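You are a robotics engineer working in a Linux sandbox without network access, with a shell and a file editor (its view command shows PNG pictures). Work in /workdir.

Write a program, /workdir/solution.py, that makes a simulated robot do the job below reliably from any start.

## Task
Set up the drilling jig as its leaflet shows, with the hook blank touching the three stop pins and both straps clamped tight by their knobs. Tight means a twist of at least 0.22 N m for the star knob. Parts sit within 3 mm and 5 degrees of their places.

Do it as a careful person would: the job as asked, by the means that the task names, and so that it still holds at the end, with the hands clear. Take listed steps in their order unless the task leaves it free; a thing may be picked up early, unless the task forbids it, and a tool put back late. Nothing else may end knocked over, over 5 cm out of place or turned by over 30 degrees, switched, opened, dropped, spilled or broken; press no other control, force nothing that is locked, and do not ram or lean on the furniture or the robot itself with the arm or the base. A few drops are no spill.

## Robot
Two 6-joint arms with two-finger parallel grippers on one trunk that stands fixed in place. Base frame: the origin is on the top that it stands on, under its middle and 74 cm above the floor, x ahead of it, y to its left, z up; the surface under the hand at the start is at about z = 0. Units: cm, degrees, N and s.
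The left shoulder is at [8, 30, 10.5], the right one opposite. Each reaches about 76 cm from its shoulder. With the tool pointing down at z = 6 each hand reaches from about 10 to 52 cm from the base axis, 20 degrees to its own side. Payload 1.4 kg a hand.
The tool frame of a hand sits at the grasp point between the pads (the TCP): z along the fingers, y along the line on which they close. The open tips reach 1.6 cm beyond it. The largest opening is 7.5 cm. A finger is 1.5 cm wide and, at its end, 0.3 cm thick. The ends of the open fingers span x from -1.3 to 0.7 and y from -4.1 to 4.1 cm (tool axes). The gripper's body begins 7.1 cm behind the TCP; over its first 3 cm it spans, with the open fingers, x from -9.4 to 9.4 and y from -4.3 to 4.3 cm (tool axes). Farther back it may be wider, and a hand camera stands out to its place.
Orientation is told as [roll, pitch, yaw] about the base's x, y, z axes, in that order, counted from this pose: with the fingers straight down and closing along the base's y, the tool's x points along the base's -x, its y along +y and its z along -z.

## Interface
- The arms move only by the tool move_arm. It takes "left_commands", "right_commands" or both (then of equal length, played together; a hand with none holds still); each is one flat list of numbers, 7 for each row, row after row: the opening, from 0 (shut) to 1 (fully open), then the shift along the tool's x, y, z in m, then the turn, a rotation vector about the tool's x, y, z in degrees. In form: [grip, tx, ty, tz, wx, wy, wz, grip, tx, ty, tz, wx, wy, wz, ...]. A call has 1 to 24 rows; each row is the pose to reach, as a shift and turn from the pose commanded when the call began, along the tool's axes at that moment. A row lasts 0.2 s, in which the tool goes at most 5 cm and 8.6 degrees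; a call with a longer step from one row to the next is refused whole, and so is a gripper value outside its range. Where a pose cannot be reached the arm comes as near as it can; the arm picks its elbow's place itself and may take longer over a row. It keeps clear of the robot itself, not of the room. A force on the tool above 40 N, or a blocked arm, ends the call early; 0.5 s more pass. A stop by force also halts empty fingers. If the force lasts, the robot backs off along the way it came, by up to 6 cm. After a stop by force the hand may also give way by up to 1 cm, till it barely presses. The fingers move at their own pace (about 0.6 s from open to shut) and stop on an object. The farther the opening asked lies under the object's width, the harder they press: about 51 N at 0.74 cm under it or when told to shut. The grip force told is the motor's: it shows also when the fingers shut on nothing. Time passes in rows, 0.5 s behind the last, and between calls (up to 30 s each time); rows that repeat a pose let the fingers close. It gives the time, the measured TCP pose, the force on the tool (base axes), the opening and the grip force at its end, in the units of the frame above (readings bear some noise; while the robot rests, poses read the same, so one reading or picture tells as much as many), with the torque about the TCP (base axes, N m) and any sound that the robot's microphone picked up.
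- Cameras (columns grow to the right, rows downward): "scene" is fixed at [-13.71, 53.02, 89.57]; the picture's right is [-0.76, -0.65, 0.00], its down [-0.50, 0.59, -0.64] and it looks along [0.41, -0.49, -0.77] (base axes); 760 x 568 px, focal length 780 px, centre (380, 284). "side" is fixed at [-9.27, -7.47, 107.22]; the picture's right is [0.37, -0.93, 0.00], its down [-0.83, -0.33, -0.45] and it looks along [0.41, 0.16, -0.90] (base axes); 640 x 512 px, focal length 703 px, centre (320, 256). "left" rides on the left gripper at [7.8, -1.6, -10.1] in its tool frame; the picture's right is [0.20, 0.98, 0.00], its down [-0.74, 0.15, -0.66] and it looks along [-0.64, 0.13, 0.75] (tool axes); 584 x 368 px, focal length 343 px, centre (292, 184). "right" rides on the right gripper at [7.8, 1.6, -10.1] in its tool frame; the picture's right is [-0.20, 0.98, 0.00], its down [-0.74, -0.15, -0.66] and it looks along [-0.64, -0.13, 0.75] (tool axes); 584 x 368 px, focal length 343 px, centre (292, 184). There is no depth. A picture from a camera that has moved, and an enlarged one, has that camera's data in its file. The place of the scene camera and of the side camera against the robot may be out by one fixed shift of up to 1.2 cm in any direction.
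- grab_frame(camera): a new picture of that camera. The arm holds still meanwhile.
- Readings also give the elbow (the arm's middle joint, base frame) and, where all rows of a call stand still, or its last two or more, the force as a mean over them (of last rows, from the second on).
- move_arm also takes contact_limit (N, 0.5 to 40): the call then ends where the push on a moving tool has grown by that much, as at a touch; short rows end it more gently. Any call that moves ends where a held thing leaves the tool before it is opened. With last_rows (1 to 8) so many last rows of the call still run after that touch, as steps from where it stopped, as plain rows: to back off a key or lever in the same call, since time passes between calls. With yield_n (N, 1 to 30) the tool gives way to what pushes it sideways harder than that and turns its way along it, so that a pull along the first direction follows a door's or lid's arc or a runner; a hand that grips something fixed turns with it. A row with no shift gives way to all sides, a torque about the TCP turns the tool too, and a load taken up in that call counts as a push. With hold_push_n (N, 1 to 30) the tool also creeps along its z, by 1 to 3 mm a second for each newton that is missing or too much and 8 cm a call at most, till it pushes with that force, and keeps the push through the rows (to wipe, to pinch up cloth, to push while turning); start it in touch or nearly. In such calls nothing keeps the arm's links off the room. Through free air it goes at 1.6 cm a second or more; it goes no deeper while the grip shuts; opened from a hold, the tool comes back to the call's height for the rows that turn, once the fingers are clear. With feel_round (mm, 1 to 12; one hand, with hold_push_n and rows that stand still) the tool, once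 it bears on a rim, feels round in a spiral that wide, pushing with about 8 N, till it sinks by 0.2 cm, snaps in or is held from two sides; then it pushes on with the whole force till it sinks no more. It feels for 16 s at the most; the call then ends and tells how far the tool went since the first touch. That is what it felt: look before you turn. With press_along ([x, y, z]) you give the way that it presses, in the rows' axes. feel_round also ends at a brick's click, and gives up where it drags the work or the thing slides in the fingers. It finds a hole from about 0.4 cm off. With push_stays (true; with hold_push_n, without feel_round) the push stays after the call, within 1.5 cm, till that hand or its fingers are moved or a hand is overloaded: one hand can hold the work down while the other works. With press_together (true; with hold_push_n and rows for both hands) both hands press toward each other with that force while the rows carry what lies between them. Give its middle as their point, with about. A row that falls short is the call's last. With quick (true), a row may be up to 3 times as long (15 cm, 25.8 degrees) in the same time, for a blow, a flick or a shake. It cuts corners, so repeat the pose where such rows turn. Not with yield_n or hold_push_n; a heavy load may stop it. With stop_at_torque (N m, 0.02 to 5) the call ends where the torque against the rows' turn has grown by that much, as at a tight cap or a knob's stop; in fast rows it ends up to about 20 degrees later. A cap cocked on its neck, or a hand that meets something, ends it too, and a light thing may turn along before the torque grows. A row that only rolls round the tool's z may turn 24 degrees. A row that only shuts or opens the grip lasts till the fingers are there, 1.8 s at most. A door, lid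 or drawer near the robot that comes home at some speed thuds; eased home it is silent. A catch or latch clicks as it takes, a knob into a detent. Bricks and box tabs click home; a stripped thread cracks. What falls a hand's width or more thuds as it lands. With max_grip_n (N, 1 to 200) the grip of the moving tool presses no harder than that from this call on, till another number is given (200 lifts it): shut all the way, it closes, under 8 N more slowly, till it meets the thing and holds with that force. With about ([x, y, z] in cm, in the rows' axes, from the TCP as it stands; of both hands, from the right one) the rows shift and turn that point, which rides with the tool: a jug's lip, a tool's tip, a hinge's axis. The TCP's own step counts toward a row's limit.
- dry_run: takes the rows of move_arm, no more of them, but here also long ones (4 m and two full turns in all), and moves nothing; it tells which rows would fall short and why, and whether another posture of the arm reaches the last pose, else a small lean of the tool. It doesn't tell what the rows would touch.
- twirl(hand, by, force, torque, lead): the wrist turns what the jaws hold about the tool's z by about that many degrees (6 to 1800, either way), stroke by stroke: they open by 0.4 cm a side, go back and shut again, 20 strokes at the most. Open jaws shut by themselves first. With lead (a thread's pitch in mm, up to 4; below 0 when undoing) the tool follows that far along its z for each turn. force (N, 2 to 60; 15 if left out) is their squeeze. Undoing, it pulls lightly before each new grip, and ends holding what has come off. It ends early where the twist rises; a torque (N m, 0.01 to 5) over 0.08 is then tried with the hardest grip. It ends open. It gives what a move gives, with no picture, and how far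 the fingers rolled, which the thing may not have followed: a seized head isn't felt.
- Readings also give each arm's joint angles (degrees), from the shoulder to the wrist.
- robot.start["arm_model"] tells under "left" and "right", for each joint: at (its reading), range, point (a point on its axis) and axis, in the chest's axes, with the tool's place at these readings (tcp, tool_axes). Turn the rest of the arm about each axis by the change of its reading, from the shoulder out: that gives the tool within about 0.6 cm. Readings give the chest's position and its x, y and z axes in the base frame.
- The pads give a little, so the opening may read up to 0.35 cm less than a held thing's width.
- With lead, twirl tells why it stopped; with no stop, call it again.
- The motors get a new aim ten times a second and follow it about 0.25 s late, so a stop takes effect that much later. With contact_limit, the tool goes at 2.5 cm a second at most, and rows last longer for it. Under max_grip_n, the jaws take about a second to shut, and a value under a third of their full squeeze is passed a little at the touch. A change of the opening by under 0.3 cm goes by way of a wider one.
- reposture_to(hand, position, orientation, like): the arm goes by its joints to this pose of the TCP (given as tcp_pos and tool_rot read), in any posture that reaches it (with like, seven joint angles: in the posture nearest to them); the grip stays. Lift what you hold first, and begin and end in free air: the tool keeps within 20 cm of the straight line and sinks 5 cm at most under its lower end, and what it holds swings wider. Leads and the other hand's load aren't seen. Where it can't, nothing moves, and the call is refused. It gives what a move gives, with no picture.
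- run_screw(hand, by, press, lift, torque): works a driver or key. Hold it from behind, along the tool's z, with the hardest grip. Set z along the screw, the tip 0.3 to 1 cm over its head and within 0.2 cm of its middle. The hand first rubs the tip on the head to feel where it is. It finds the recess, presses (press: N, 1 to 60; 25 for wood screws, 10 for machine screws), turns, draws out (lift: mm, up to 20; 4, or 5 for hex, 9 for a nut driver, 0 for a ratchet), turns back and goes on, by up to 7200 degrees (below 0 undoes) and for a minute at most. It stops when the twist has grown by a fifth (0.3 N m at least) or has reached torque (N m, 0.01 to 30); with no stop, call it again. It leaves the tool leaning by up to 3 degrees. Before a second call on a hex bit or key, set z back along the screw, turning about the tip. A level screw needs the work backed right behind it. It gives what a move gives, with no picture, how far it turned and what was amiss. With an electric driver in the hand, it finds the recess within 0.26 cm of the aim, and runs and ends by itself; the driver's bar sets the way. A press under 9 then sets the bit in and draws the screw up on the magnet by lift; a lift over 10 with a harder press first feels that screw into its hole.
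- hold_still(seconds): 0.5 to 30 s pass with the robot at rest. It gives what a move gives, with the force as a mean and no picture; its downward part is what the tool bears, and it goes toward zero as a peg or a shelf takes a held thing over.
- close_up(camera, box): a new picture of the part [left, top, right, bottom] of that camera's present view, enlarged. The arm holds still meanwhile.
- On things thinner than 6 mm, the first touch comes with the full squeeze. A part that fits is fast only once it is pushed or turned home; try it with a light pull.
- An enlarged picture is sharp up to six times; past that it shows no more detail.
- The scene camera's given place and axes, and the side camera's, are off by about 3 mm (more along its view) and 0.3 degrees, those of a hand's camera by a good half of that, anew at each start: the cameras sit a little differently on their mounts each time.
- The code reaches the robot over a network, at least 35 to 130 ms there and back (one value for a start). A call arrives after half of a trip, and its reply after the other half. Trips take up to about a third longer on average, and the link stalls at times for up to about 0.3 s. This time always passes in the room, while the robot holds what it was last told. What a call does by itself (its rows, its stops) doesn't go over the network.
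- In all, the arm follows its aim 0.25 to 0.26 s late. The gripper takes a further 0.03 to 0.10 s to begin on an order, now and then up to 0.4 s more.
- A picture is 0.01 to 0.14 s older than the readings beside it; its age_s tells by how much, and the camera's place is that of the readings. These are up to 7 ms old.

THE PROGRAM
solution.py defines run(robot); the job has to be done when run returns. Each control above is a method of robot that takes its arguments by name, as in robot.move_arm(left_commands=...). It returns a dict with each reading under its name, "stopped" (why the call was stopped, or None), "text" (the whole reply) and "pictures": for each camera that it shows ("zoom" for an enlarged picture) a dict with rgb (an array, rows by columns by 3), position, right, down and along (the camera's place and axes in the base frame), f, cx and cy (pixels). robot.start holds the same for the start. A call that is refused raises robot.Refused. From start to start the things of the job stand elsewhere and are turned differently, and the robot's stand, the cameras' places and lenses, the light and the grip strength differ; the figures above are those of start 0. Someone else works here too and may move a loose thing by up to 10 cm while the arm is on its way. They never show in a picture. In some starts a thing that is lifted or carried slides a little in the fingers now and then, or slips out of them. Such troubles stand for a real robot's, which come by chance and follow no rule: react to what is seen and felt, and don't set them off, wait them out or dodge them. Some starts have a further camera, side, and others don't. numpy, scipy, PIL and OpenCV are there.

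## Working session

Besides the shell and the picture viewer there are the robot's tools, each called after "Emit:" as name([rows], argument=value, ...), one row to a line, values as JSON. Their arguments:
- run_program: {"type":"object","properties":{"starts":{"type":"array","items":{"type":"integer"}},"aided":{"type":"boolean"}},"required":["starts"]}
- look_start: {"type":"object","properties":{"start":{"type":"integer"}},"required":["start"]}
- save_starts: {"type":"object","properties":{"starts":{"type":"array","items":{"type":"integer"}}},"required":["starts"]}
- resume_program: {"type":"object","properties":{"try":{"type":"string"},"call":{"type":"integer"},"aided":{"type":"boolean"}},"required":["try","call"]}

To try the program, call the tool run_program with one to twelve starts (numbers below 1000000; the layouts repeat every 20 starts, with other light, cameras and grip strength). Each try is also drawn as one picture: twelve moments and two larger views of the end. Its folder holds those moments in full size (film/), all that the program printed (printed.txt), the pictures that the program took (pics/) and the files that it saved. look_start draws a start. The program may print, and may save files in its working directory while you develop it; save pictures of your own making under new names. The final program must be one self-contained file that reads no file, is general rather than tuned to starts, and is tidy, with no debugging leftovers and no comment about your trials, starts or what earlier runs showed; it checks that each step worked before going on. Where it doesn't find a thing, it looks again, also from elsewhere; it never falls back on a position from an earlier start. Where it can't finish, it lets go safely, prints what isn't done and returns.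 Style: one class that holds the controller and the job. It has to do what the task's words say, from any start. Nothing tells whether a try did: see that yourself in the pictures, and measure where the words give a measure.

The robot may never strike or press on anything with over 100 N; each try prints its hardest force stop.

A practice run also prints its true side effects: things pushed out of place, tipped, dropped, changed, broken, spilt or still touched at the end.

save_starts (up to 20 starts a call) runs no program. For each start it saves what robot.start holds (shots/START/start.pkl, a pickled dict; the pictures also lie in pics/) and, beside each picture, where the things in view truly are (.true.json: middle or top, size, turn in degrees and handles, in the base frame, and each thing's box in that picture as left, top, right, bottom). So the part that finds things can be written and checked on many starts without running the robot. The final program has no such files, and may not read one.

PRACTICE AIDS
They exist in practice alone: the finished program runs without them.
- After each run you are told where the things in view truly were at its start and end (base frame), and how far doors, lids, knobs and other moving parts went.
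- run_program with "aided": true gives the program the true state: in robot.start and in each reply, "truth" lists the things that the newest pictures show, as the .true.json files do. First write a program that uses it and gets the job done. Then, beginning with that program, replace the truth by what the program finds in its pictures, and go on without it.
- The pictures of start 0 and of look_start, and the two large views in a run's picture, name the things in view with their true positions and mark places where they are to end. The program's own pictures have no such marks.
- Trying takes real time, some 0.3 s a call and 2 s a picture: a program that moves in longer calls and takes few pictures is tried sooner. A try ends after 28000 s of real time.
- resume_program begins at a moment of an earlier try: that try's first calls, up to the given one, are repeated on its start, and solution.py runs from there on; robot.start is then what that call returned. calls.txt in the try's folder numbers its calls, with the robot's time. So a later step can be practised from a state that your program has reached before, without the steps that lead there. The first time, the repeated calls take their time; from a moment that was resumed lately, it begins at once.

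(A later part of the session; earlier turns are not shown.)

View /workdir/tmp/scene8.png

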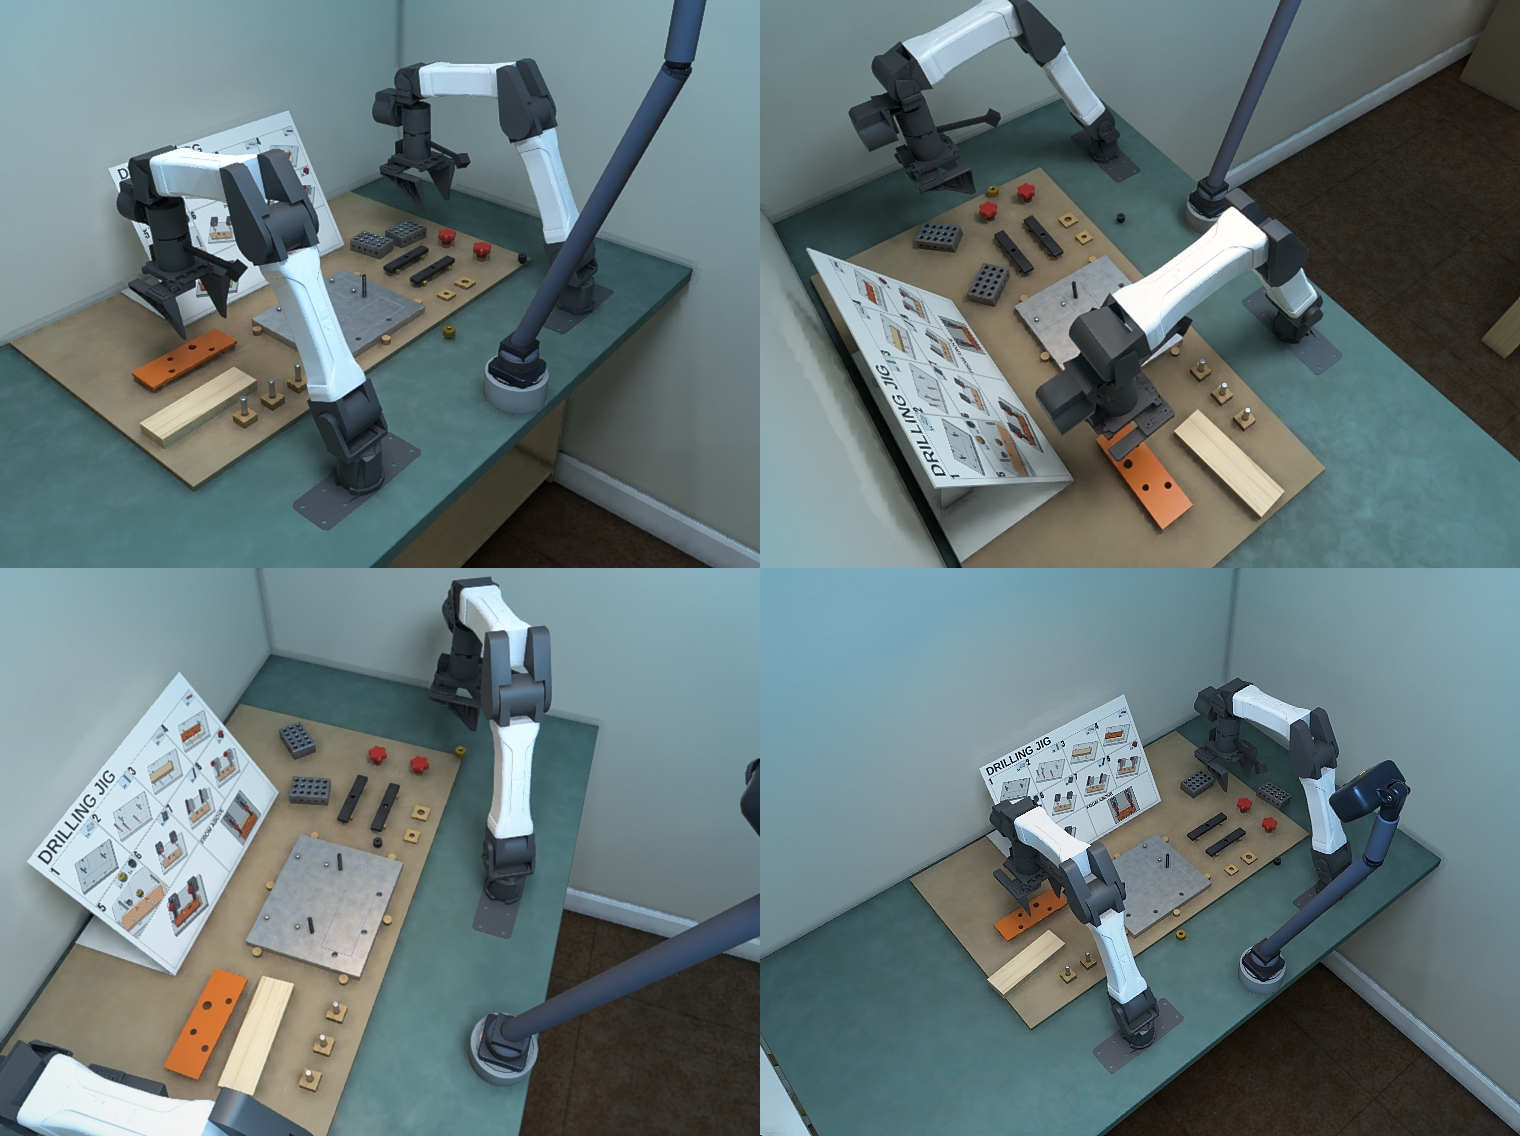

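View /workdir/tmp/side8.png

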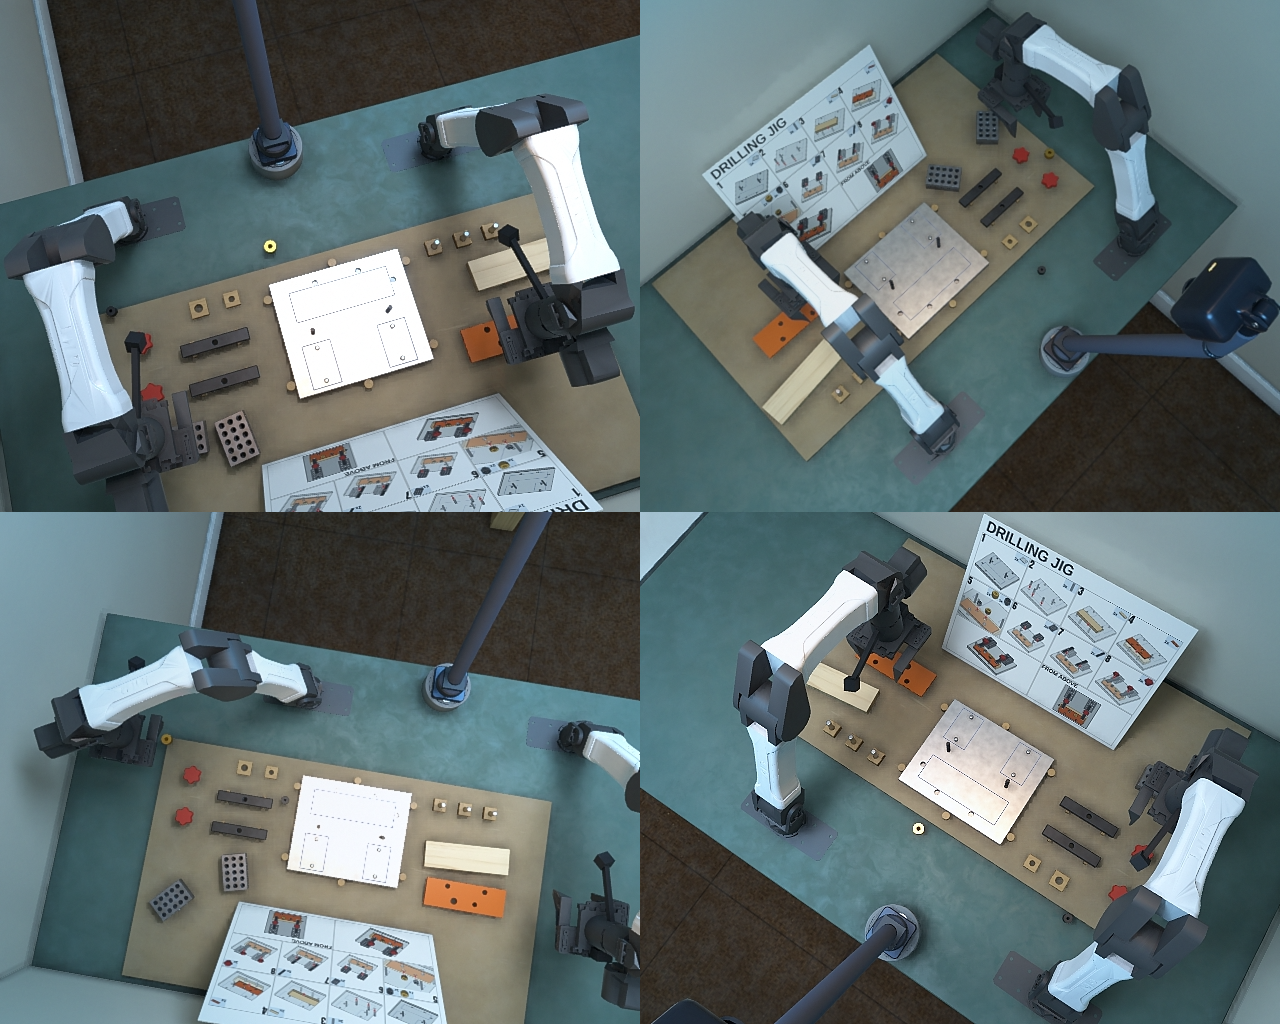

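```bash
cd /workdir; cat > solution.py <<'EOF'
import pickle
from PIL import Image
def run(robot):
    print(robot.start.keys())
    print([m for m in dir(robot) if not m.startswith('_')])
    boxes = {'l_all':(280,0,590,245),'l1':(300,10,410,100),'l2':(395,30,505,120),'l3':(470,50,590,140),'l4':(290,65,410,145),'l5':(400,95,560,185),'l6':(285,120,410,200),'l7':(400,150,540,240),
       'plate':(255,205,455,385),'right':(430,240,620,430),'left':(150,160,300,320)}
    for k,b in boxes.items():
        r = robot.close_up(camera='side', box=list(b))
        p = r['pictures']['zoom']
        print(k, {a:(v.shape if a=='rgb' else v) for a,v in p.items()})
        print(r['text'])
        Image.fromarray(p['rgb']).save(f'z_{k}.png')
EOF
```

```text
(no output)
```

Emit:
run_program(starts=[0], aided=true)

```text
start 0: the program ran to its end; ended at 3 s after 11 calls; force stops 0; side effects: none; picture: runs/002_start0/film.png
truly, at the start (base frame, cm): stop pin middle [26.0, 22.5, 3.5], turned -90.0 degrees; stop pin middle [26.0, 28.0, 3.5], turned -90.0 degrees; stop pin middle [26.0, 33.5, 3.5], turned -90.0 degrees; hook blank middle [34.5, 30.5, 2.2], turned -87.0 degrees; drilling template middle [44.5, 30.5, 2.5], turned -90.0 degrees; small drill bush middle [43.7, -13.4, 2.2], turned -9.0 degrees; large drill bush middle [17.8, 5.2, 1.0], turned -83.0 degrees; heel block middle [46.7, -20.4, 2.5], turned -56.0 degrees; clamp strap middle [31.8, -19.5, 2.7], turned 0.0 degrees; heel block middle [49.7, -30.7, 2.5], turned -140.0 degrees; clamp strap middle [38.6, -19.5, 2.7], turned 0.0 degrees; star knob middle [28.5, -31.5, 3.3], turned -90.0 degrees; star knob middle [37.5, -31.5, 3.3], turned -90.0 degrees; jig plate middle [34.7,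 4.0, 4.4], turned -90.0 degrees; drilling jig project board middle [47.0, 4.0, 1.4], turned -90.0 degrees; drilling jig leaflet middle [63.2, 4.0, 14.5], turned -90.0 degrees
truly, at the end (base frame, cm): stop pin middle [26.0, 22.5, 3.5], turned -90.0 degrees; stop pin middle [26.0, 28.0, 3.5], turned -90.0 degrees; stop pin middle [26.0, 33.5, 3.5], turned -90.0 degrees; hook blank middle [34.5, 30.5, 2.2], turned -87.0 degrees; drilling template middle [44.5, 30.5, 2.5], turned -90.0 degrees; small drill bush middle [43.7, -13.4, 2.2], turned -9.0 degrees; large drill bush middle [17.8, 5.2, 1.0], turned -83.0 degrees; heel block middle [46.7, -20.4, 2.5], turned -56.0 degrees; clamp strap middle [31.8, -19.5, 2.7], turned 0.0 degrees; heel block middle [49.7, -30.7, 2.5], turned -140.0 degrees; clamp strap middle [38.6, -19.5, 2.7], turned 0.0 degrees; star knob middle [28.5, -31.5, 3.3], turned -90.0 degrees; star knob middle [37.5, -31.5, 3.3], turned -90.0 degrees; jig plate middle [34.7, 4.0, 4.4], turned -90.0 degrees; drilling jig project board middle [47.0, 4.0, 1.4], turned -90.0 degrees; drilling jig leaflet middle [63.2, 4.0, 14.5], turned -90.0 degrees
mes; it has an f, cx and cy of its own
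l3 {'position': array([ -9.27,  -7.47, 107.22]), 'right': array([ 0.3664, -0.9305,  0.    ]), 'down': array([-0.8333, -0.3281, -0.445 ]), 'along': array([ 0.4141,  0.163 , -0.8955]), 'f': 3751.2, 'cx': -800.0, 'cy': 1114.7, 'age_s': 0.092, 'rgb': (512, 640, 3)}
5.33 times; it has an f, cx and cy of its own
l4 {'position': array([ -9.27,  -7.47, 107.22]), 'right': array([ 0.3664, -0.9305,  0.    ]), 'down': array([-0.8333, -0.3281, -0.445 ]), 'along': array([ 0.4141,  0.163 , -0.8955]), 'f': 3751.2, 'cx': 160.0, 'cy': 1061.3, 'age_s': 0.069, 'rgb': (512, 640, 3)}
5.33 times; it has an f, cx and cy of its own
l5 {'position': array([ -9.27,  -7.47, 107.22]), 'right': array([ 0.3664, -0.9305,  0.    ]), 'down': array([-0.8333, -0.3281, -0.445 ]), 'along': array([ 0.4141,  0.163 , -0.8955]), 'f': 2813.4, 'cx': -320.0, 'cy': 720.0, 'age_s': 0.084, 'rgb': (512, 640, 3)}
4.00 times; it has an f, cx and cy of its own
l6 {'position': array([ -9.27,  -7.47, 107.22]), 'right': array([ 0.3664, -0.9305,  0.    ]), 'down': array([-0.8333, -0.3281, -0.445 ]), 'along': array([ 0.4141,  0.163 , -0.8955]), 'f': 3601.2, 'cx': 179.2, 'cy': 747.5, 'age_s': 0.098, 'rgb': (512, 640, 3)}
5.12 times; it has an f, cx and cy of its own
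l7 {'position': array([ -9.27,  -7.47, 107.22]), 'right': array([ 0.3664, -0.9305,  0.    ]), 'down': array([-0.8333, -0.3281, -0.445 ]), 'along': array([ 0.4141,  0.163 , -0.8955]), 'f': 3215.3, 'cx': -365.7, 'cy': 534.9, 'age_s': 0.102, 'rgb': (512, 640, 3)}
4.57 times; it has an f, cx and cy of its own
plate {'position': array([ -9.27,  -7.47, 107.22]), 'right': array([ 0.3664, -0.9305,  0.    ]), 'down': array([-0.8333, -0.3281, -0.445 ]), 'along': array([ 0.4141,  0.163 , -0.8955]), 'f': 2000.7, 'cx': 220.4, 'cy': 145.1, 'age_s': 0.116, 'rgb': (512, 640, 3)}
2.84 times; it has an f, cx and cy of its own
right {'position': array([ -9.27,  -7.47, 107.22]), 'right': array([ 0.3664, -0.9305,  0.    ]), 'down': array([-0.8333, -0.3281, -0.445 ]), 'along': array([ 0.4141,  0.163 , -0.8955]), 'f': 1895.4, 'cx': -222.3, 'cy': 43.1, 'age_s': 0.104, 'rgb': (512, 640, 3)}
2.69 times; it has an f, cx and cy of its own
left {'position': array([ -9.27,  -7.47, 107.22]), 'right': array([ 0.3664, -0.9305,  0.    ]), 'down': array([-0.8333, -0.3281, -0.445 ]), 'along': array([ 0.4141,  0.163 , -0.8955]), 'f': 2250.7, 'cx': 624.0, 'cy': 307.2, 'age_s': 0.092, 'rgb': (512, 640, 3)}
3.20 times; it has an f, cx and cy of its own
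```

```bash
cd /workdir; ls -R runs | head -60; cat runs/002_start0/calls.txt; head -c 1500 runs/002_start0/printed.txt; python3 -c "
from PIL import Image
d='runs/002_start0/'
W=Image.new('RGB',(1920,1024))
for i,k in enumerate(['l1','l2','l3','l4','l5','l7']):
    W.paste(Image.open(d+f'z_{k}.png'),((i%3)*640,(i//3)*512))
W.save('tmp/a.png')
W=Image.new('RGB',(1280,1024))
for i,k in enumerate(['l6','plate','right','left']):
    W.paste(Image.open(d+f'z_{k}.png'),((i%2)*640,(i//2)*512))
W.save('tmp/b.png')
"
```

```text
runs:
002_start0

runs/002_start0:
calls.txt
film
film.png
pics
printed.txt
solution.py
z_l1.png
z_l2.png
z_l3.png
z_l4.png
z_l5.png
z_l6.png
z_l7.png
z_l_all.png
z_left.png
z_plate.png
z_right.png

runs/002_start0/film:
00_0s.png
01_0s.png
02_0s.png
03_0s.png
04_0s.png
05_0s.png
06_3s.png
07_3s.png
08_3s.png
09_3s.png
10_3s.png
11_3s.png

runs/002_start0/pics:
000_left.json
000_left.png
000_right.json
000_right.png
000_scene.json
000_scene.png
000_side.json
000_side.png
001_zoom.json
001_zoom.png
002_zoom.json
002_zoom.png
003_zoom.json
003_zoom.png
004_zoom.json
004_zoom.png
005_zoom.json
005_zoom.png
006_zoom.json
006_zoom.png
007_zoom.json
007_zoom.png
008_zoom.json
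1 0.1 s close_up
2 0.4 s close_up
3 0.7 s close_up
4 1.0 s close_up
5 1.3 s close_up
6 1.6 s close_up
7 1.9 s close_up
8 2.1 s close_up
9 2.4 s close_up
10 2.7 s close_up
11 3.1 s close_up
dict_keys(['stopped', 'text', 't', 'left_tcp_pos', 'left_tool_rot', 'left_wrist_force', 'left_wrist_torque', 'left_grip_width', 'left_finger_force', 'left_joint angles', 'left_elbow', 'right_tcp_pos', 'right_tool_rot', 'right_wrist_force', 'right_wrist_torque', 'right_grip_width', 'right_finger_force', 'right_joint angles', 'right_elbow', 'chest position', 'chest axes', 'truth', 'pictures', 'arm_model'])
['Refused', 'start']
l_all {'position': array([ -9.27,  -7.47, 107.22]), 'right': array([ 0.3664, -0.9305,  0.    ]), 'down': array([-0.8333, -0.3281, -0.445 ]), 'along': array([ 0.4141,  0.163 , -0.8955]), 'f': 1452.1, 'cx': 82.6, 'cy': 528.5, 'age_s': 0.122, 'rgb': (512, 640, 3)}
2.06 times; it has an f, cx and cy of its own
l1 {'position': array([ -9.27,  -7.47, 107.22]), 'right': array([ 0.3664, -0.9305,  0.    ]), 'down': array([-0.8333, -0.3281, -0.445 ]), 'along': array([ 0.4141,  0.163 , -0.8955]), 'f': 4001.3, 'cx': 120.9, 'cy': 1399.5, 'age_s': 0.09, 'rgb': (512, 640, 3)}
5.69 times; it has an f, cx and cy of its own
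l2 {'position': array([ -9.27,  -7.47, 107.22]), 'right': array([ 0.3664, -0.9305,  0.    ]), 'down': array([-0.8333, -0.3281, -0.445 ]), 'along': array([ 0.4141,  0.163 , -0.8955]), 'f': 4001.3, 'cx': -419.6, 'cy': 1285.7, 'age_s': 0.067, 'rgb': (512, 640, 3)}
5.69 times; it has an f, cx and cy of its own
l3 {'position': array([ -9.27,  -7.47, 107.22]), 'right': array([ 0.3664, -0.9305,  0.    ]), 'down': array([-0.8333, -0.3281, -0.445 ]), 'along': ar
```

View /workdir/tmp/a.png

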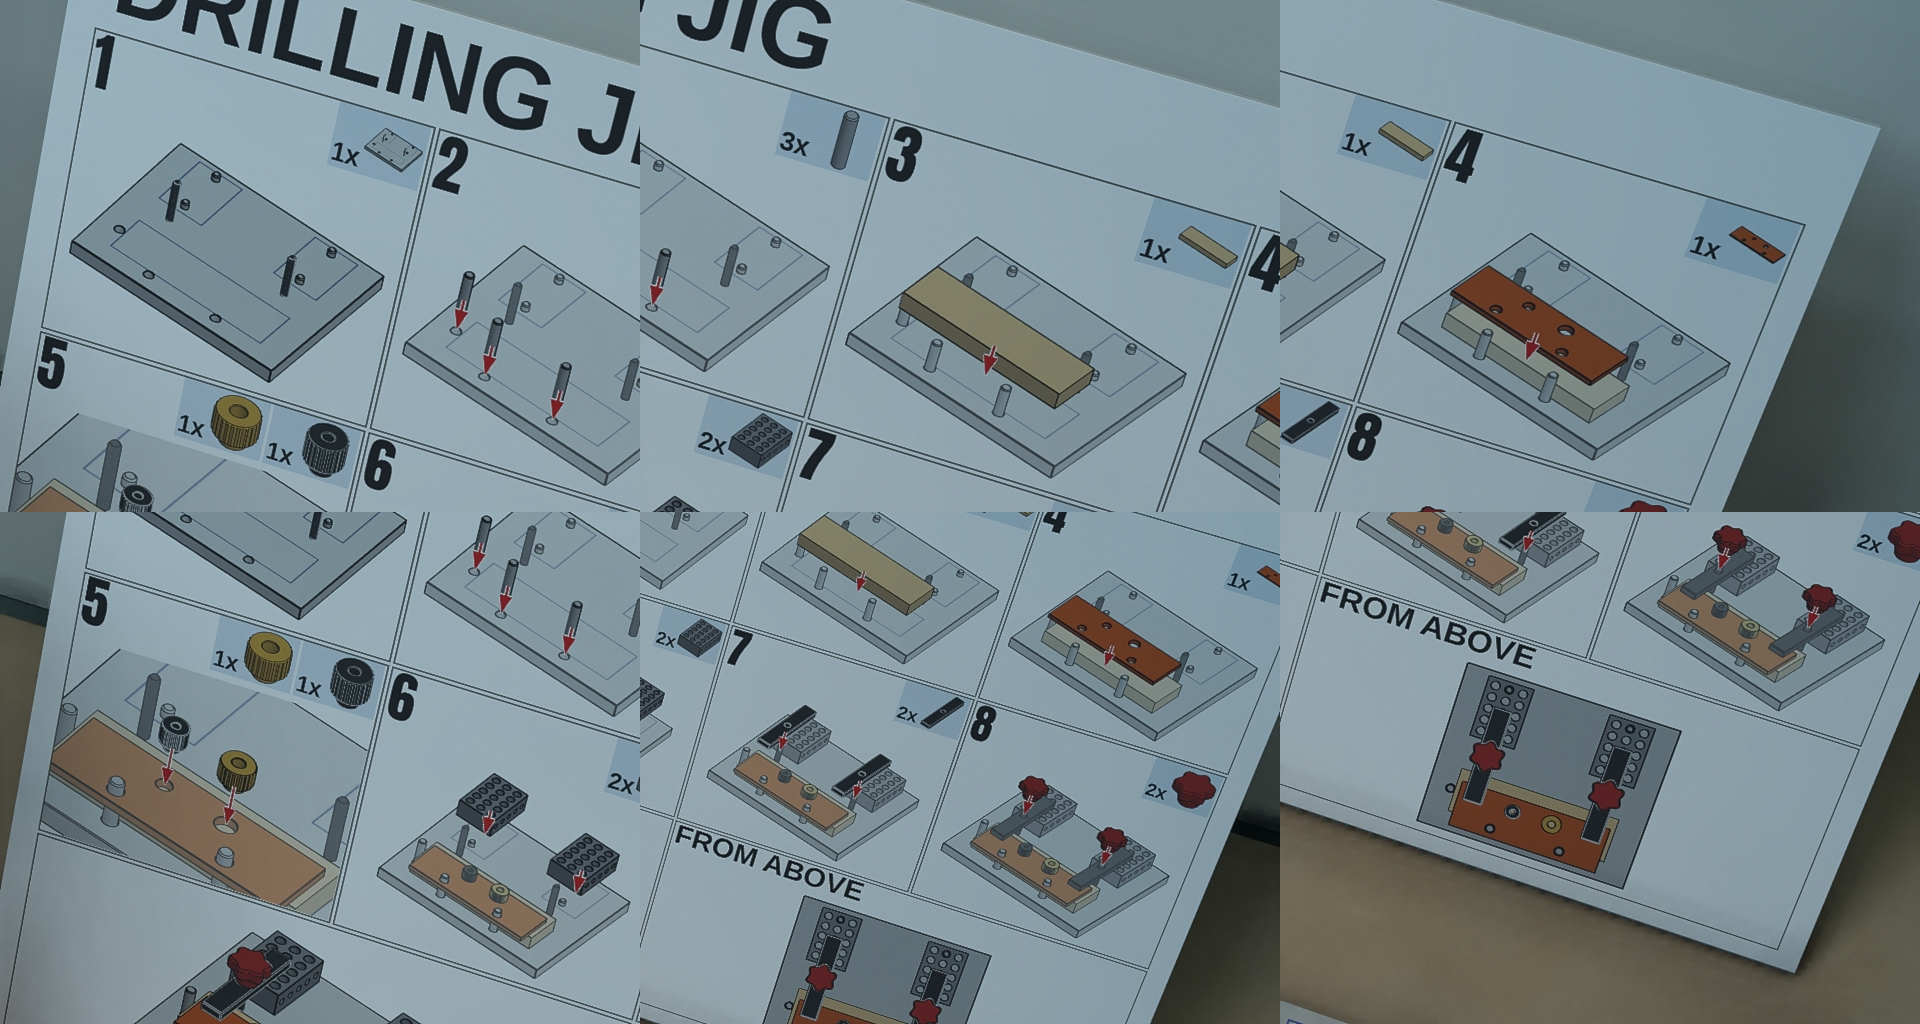

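View /workdir/tmp/b.png

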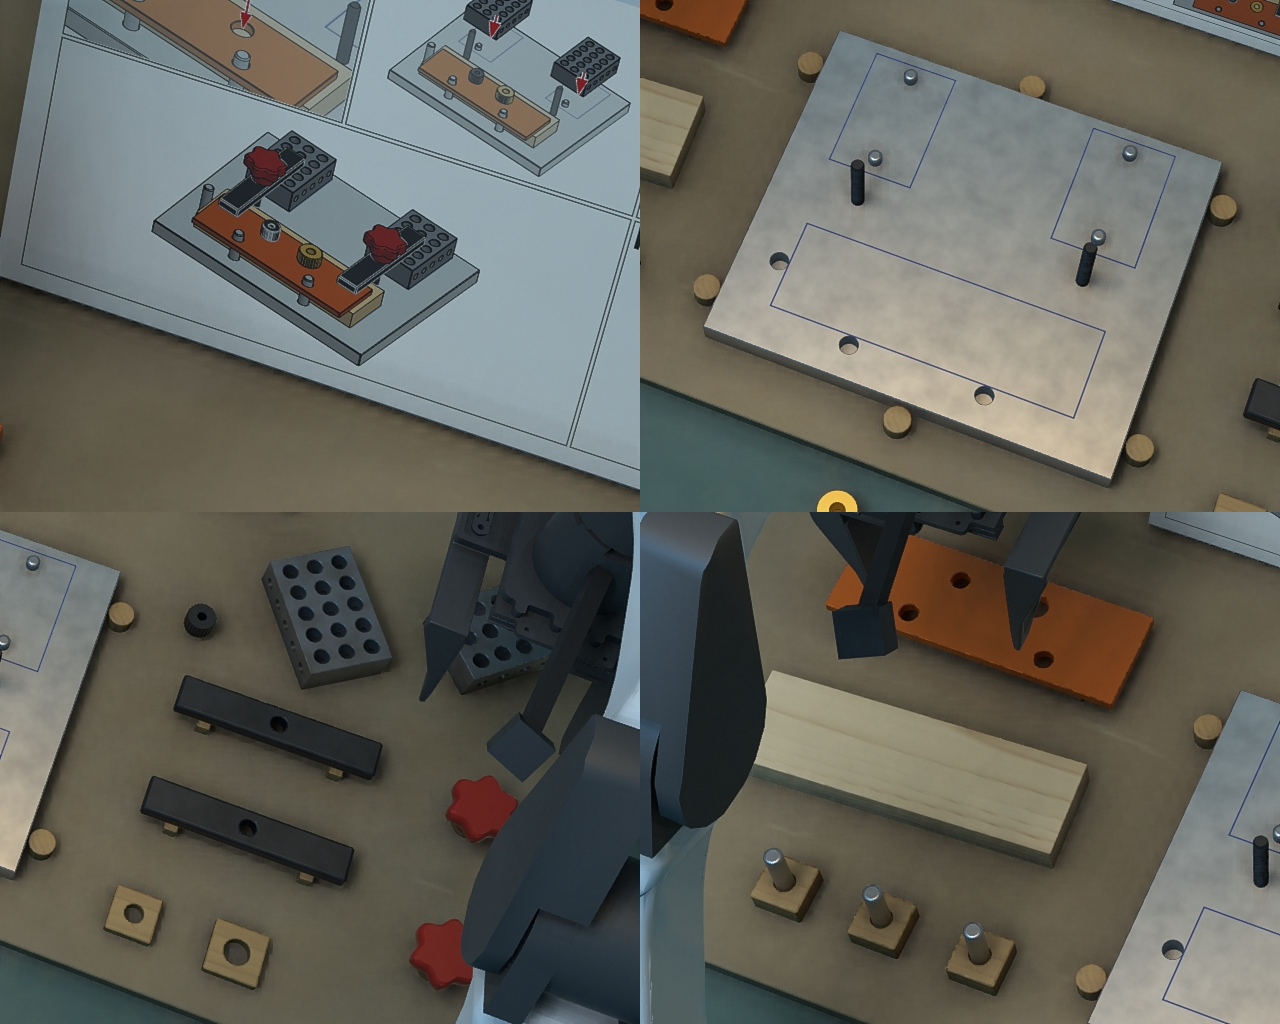

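View /workdir/runs/002_start0/film.png

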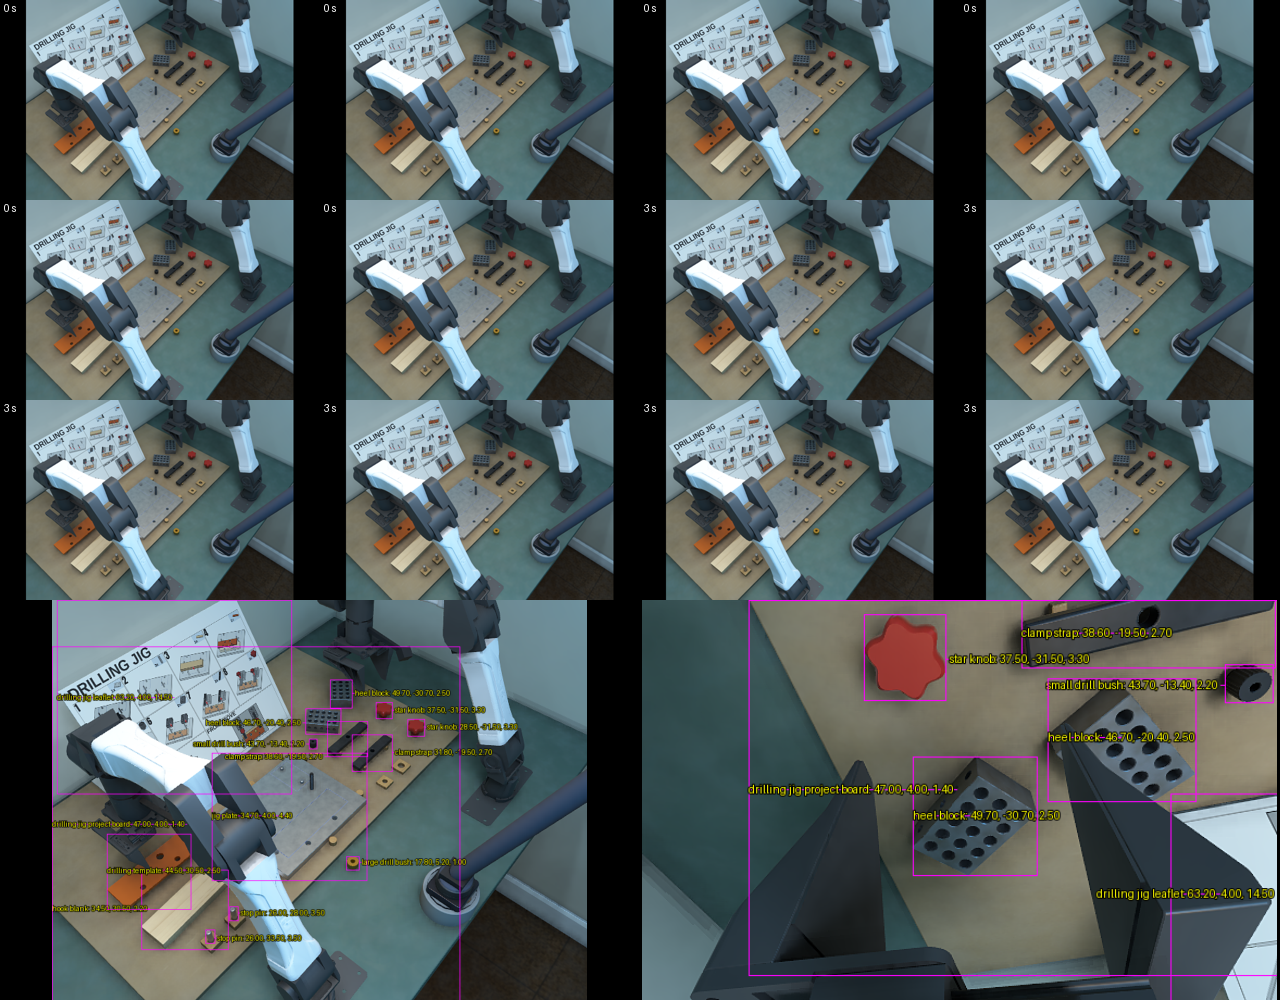

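```bash
cd /workdir; cat > base.py <<'EOF'
import pickle, time
import numpy as np
from scipy.spatial.transform import Rotation as Rot
from PIL import Image
R0=np.diag([-1.,1.,-1.])
def rpy(r,p,y): return Rot.from_euler('xyz',[r,p,y],degrees=True).as_matrix()@R0
class B:
    def __init__(s,robot):
        s.r=robot; s.last=robot.start; s.grip={'left':1.,'right':1.}; s.log=[]
    def pose(s,h): return np.array(s.last[h+'_tcp_pos']), rpy(*s.last[h+'_tool_rot'])
    def rel(s,h,d,w=(0,0,0),n=None,hold=0,**kw):
        p,R=s.pose(h); d=R.T@np.array(d,float); w=R.T@np.array(w,float)
        n=n or int(max(1,np.ceil(np.linalg.norm(d)/3),np.ceil(np.linalg.norm(w)/8)))
        rows=[]
        for i in range(1,n+1+hold):
            k=min(1,i/n); rows+=[s.grip[h],*(d*k/100),*(w*k)]
        t=time.time()
        r=s.r.move_arm(**{h+'_commands':[float(x) for x in rows]},**kw); s.last=r
        s.log.append(('move',h,rows,kw,{k:v for k,v in r.items()}))
        print(h,'->',r[h+'_tcp_pos'],r[h+'_tool_rot'],'F',r[h+'_wrist_force'],r[h+'_wrist_torque'],'w',r[h+'_grip_width'],r['stopped'],list(r.get('pictures',{})),'t',r['t'],'%.1f'%(time.time()-t))
        return r
    def go(s,h,P,R,**kw):
        p,R1=s.pose(h)
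        return s.rel(h,np.array(P)-p,Rot.from_matrix(R@R1.T).as_rotvec(degrees=True),**kw)
    def grab(s,c,tag=''):
        t=time.time(); r=s.r.grab_frame(camera=c); s.log.append(('grab',c,tag,dict(s.last,pictures=None),r)); return r
    def zoom(s,c,box,tag=''):
        r=s.r.close_up(camera=c,box=[int(b) for b in box]); s.log.append(('zoom',c,tag,dict(s.last,pictures=None),r)); return r
    def save(s): pickle.dump(s.log,open('log.pkl','wb'))
EOF
cat base.py > solution.py; cat >> solution.py <<'EOF'
def run(robot):
    b=B(robot)
    r=b.go('left',[40,30,22],rpy(0,0,0)); print(r['text']); print(r.keys())
    r=b.grab('left'); print(r['text'],r.keys())
    b.go('left',[30,30,16],rpy(0,0,0)); b.grab('left')
    b.go('left',[26,28,12],rpy(0,0,0)); b.grab('left')
    b.go('left',[36,4,20],rpy(0,0,0)); b.grab('left')
    b.go('left',[30,4,14],rpy(0,0,0)); b.grab('left')
    b.go('left',[30,4,14],rpy(0,0,-45)); b.grab('left')
    b.go('left',[30,4,14],rpy(0,0,-90)); b.grab('left')
    b.go('left',[30,4,14],rpy(0,0,-90)); b.grab('left')
    b.go('left',[30,4,14],rpy(0,0,0)); b.grab('left')
    for ax in range(3):
        for sg in (1,-1):
            for i in range(6):
                d=np.zeros(3); d[ax]=0.1*sg
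                b.rel('left',d)
    b.go('left',[25,35,22],rpy(0,0,0)); b.grab('left')
    b.go('right',[38,-22,20],rpy(0,0,0)); b.grab('right')
    b.go('right',[33,-22,12],rpy(0,0,0)); b.grab('right')
    b.go('right',[36,4,20],rpy(0,0,0)); b.grab('right')
    b.go('right',[40,4,14],rpy(0,0,0)); b.grab('right')
    b.go('right',[40,4,14],rpy(0,0,45)); b.grab('right')
    b.go('right',[40,4,14],rpy(0,0,90)); b.grab('right')
    b.grab('scene')
    b.save()
EOF
```

```text
(no output)
```

Emit:
run_program(starts=[0], aided=true)

```text
start 0: the program ran to its end; ended at 54 s after 69 calls; force stops 0; side effects: none; picture: runs/003_start0/film.png
truly, at the start (base frame, cm): stop pin middle [26.0, 22.5, 3.5], turned -90.0 degrees; stop pin middle [26.0, 28.0, 3.5], turned -90.0 degrees; stop pin middle [26.0, 33.5, 3.5], turned -90.0 degrees; hook blank middle [34.5, 30.5, 2.2], turned -87.0 degrees; drilling template middle [44.5, 30.5, 2.5], turned -90.0 degrees; small drill bush middle [43.7, -13.4, 2.2], turned -9.0 degrees; large drill bush middle [17.8, 5.2, 1.0], turned -83.0 degrees; heel block middle [46.7, -20.4, 2.5], turned -56.0 degrees; clamp strap middle [31.8, -19.5, 2.7], turned 0.0 degrees; heel block middle [49.7, -30.7, 2.5], turned -140.0 degrees; clamp strap middle [38.6, -19.5, 2.7], turned 0.0 degrees; star knob middle [28.5, -31.5, 3.3], turned -90.0 degrees; star knob middle [37.5, -31.5, 3.3], turned -90.0 degrees; jig plate middle [34.7, 4.0, 4.4], turned -90.0 degrees; drilling jig project board middle [47.0, 4.0, 1.4], turned -90.0 degrees; drilling jig leaflet middle [63.2, 4.0, 14.5], turned -90.0 degrees
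truly, at the end (base frame, cm): stop pin middle [26.0, 22.5, 3.5], turned -90.0 degrees; stop pin middle [26.0, 28.0, 3.5], turned -90.0 degrees; stop pin middle [26.0, 33.5, 3.5], turned -90.0 degrees; hook blank middle [34.5, 30.5, 2.2], turned -87.0 degrees; drilling template middle [44.5, 30.5, 2.5], turned -90.0 degrees; small drill bush middle [43.7, -13.4, 2.2], turned -9.0 degrees; large drill bush middle [17.8, 5.2, 1.0], turned -83.0 degrees; heel block middle [46.7, -20.4, 2.5], turned -56.0 degrees; clamp strap middle [31.8, -19.5, 2.7], turned 0.0 degrees; heel block middle [49.7, -30.7, 2.5], turned -140.0 degrees; clamp strap middle [38.6, -19.5, 2.7], turned 0.0 degrees; star knob middle [28.5, -31.5, 3.3], turned -90.0 degrees; star knob middle [37.5, -31.5, 3.3], turned -90.0 degrees; jig plate middle [34.7, 4.0, 4.4], turned -90.0 degrees; drilling jig project board middle [47.0, 4.0, 1.4], turned -90.0 degrees; drilling jig leaflet middle [63.2, 4.0, 14.5], turned -90.0 degrees
.74, 4.22, 14.28] [-0.3, -0.1, -0.4] F [-1.4, 1.4, -1.8] [0.0, 0.0, 0.02] w 7.49 None [] t 33.4 0.9
left -> [29.79, 4.07, 14.46] [-0.6, -0.4, -0.4] F [0.9, -0.2, -0.6] [0.0, -0.01, -0.05] w 7.49 None [] t 34.2 0.9
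left -> [29.83, 4.04, 14.51] [-0.7, -0.5, -0.4] F [-2.0, 2.8, -1.7] [0.0, -0.03, -0.03] w 7.49 None [] t 35.0 1.6
left -> [29.79, 4.01, 14.62] [-0.7, -0.5, -0.4] F [-2.1, 2.8, -1.8] [-0.01, -0.04, -0.02] w 7.49 None [] t 35.8 0.8
left -> [29.82, 4.01, 14.74] [-0.8, -0.6, -0.4] F [-1.8, 2.6, -2.0] [-0.03, 0.01, -0.02] w 7.49 None [] t 36.6 0.9
left -> [29.87, 3.99, 14.96] [-0.9, -0.7, -0.4] F [-4.8, 5.3, -3.4] [-0.01, -0.05, -0.01] w 7.49 None [] t 37.4 0.7
left -> [29.87, 3.97, 15.04] [-1.0, -0.8, -0.4] F [-2.9, 2.8, -2.3] [-0.04, -0.05, -0.01] w 7.49 None [] t 38.2 0.8
left -> [29.82, 4.02, 15.06] [-0.9, -0.7, -0.4] F [-2.7, 1.9, -2.3] [-0.04, -0.05, 0.03] w 7.49 None [] t 39.0 0.8
left -> [29.85, 3.97, 15.26] [-1.0, -0.8, -0.4] F [-2.8, 4.1, -2.3] [0.01, -0.03, -0.03] w 7.49 None [] t 39.8 0.8
left -> [29.86, 3.97, 15.26] [-1.0, -0.8, -0.4] F [-1.2, 1.9, -1.2] [0.0, -0.02, -0.03] w 7.49 None [] t 40.6 1.6
left -> [29.86, 3.97, 15.26] [-1.0, -0.8, -0.4] F [-2.2, 2.1, -1.0] [-0.01, 0.0, -0.02] w 7.49 None [] t 41.5 0.9
left -> [29.87, 3.96, 15.26] [-1.0, -0.8, -0.4] F [-0.7, 1.6, 0.2] [0.04, -0.02, -0.02] w 7.49 None [] t 42.3 1.0
left -> [29.85, 3.95, 15.11] [-1.0, -0.8, -0.4] F [0.5, -0.5, 0.3] [0.0, 0.01, 0.01] w 7.49 None [] t 43.1 0.9
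left -> [29.89, 3.9, 15.06] [-1.1, -0.9, -0.4] F [0.3, -0.1, 1.3] [0.06, -0.01, -0.02] w 7.49 None [] t 44.0 0.9
left -> [29.9, 3.84, 14.95] [-1.1, -0.9, -0.4] F [2.0, -0.5, 3.0] [0.0, 0.02, 0.0] w 7.49 None [] t 44.8 0.8
left -> [27.62, 18.92, 17.91] [-0.2, -0.6, 0.1] F [1.6, -1.5, 1.7] [0.05, -0.03, 0.04] w 7.49 None [] t 46.5 2.0
right -> [39.52, -26.68, 14.58] [0.4, 1.0, 0.3] F [-1.2, -0.5, -2.4] [-0.01, -0.14, 0.03] w 7.51 None [] t 47.6 1.2
right -> [32.61, -21.78, 12.17] [0.0, 0.3, -0.3] F [4.3, 0.5, 1.6] [0.01, 0.03, 0.03] w 7.51 None [] t 49.1 1.4
right -> [33.88, -10.82, 15.94] [0.7, -0.8, -0.2] F [-6.0, -5.2, -4.1] [0.05, -0.03, 0.05] w 7.51 None [] t 50.9 1.8
right -> [34.62, -9.03, 15.34] [0.8, -1.1, -0.1] F [-6.6, -5.3, -4.8] [0.07, -0.1, 0.08] w 7.51 None [] t 51.8 1.0
right -> [35.08, -8.11, 14.97] [0.9, -1.5, 3.3] F [-3.2, -2.5, -2.1] [0.05, -0.04, -0.05] w 7.51 None [] t 52.8 1.2
right -> [35.23, -7.68, 14.9] [1.0, -1.9, 7.0] F [-5.4, -4.0, -3.7] [0.05, -0.11, -0.03] w 7.51 None [] t 53.7 1.2
```

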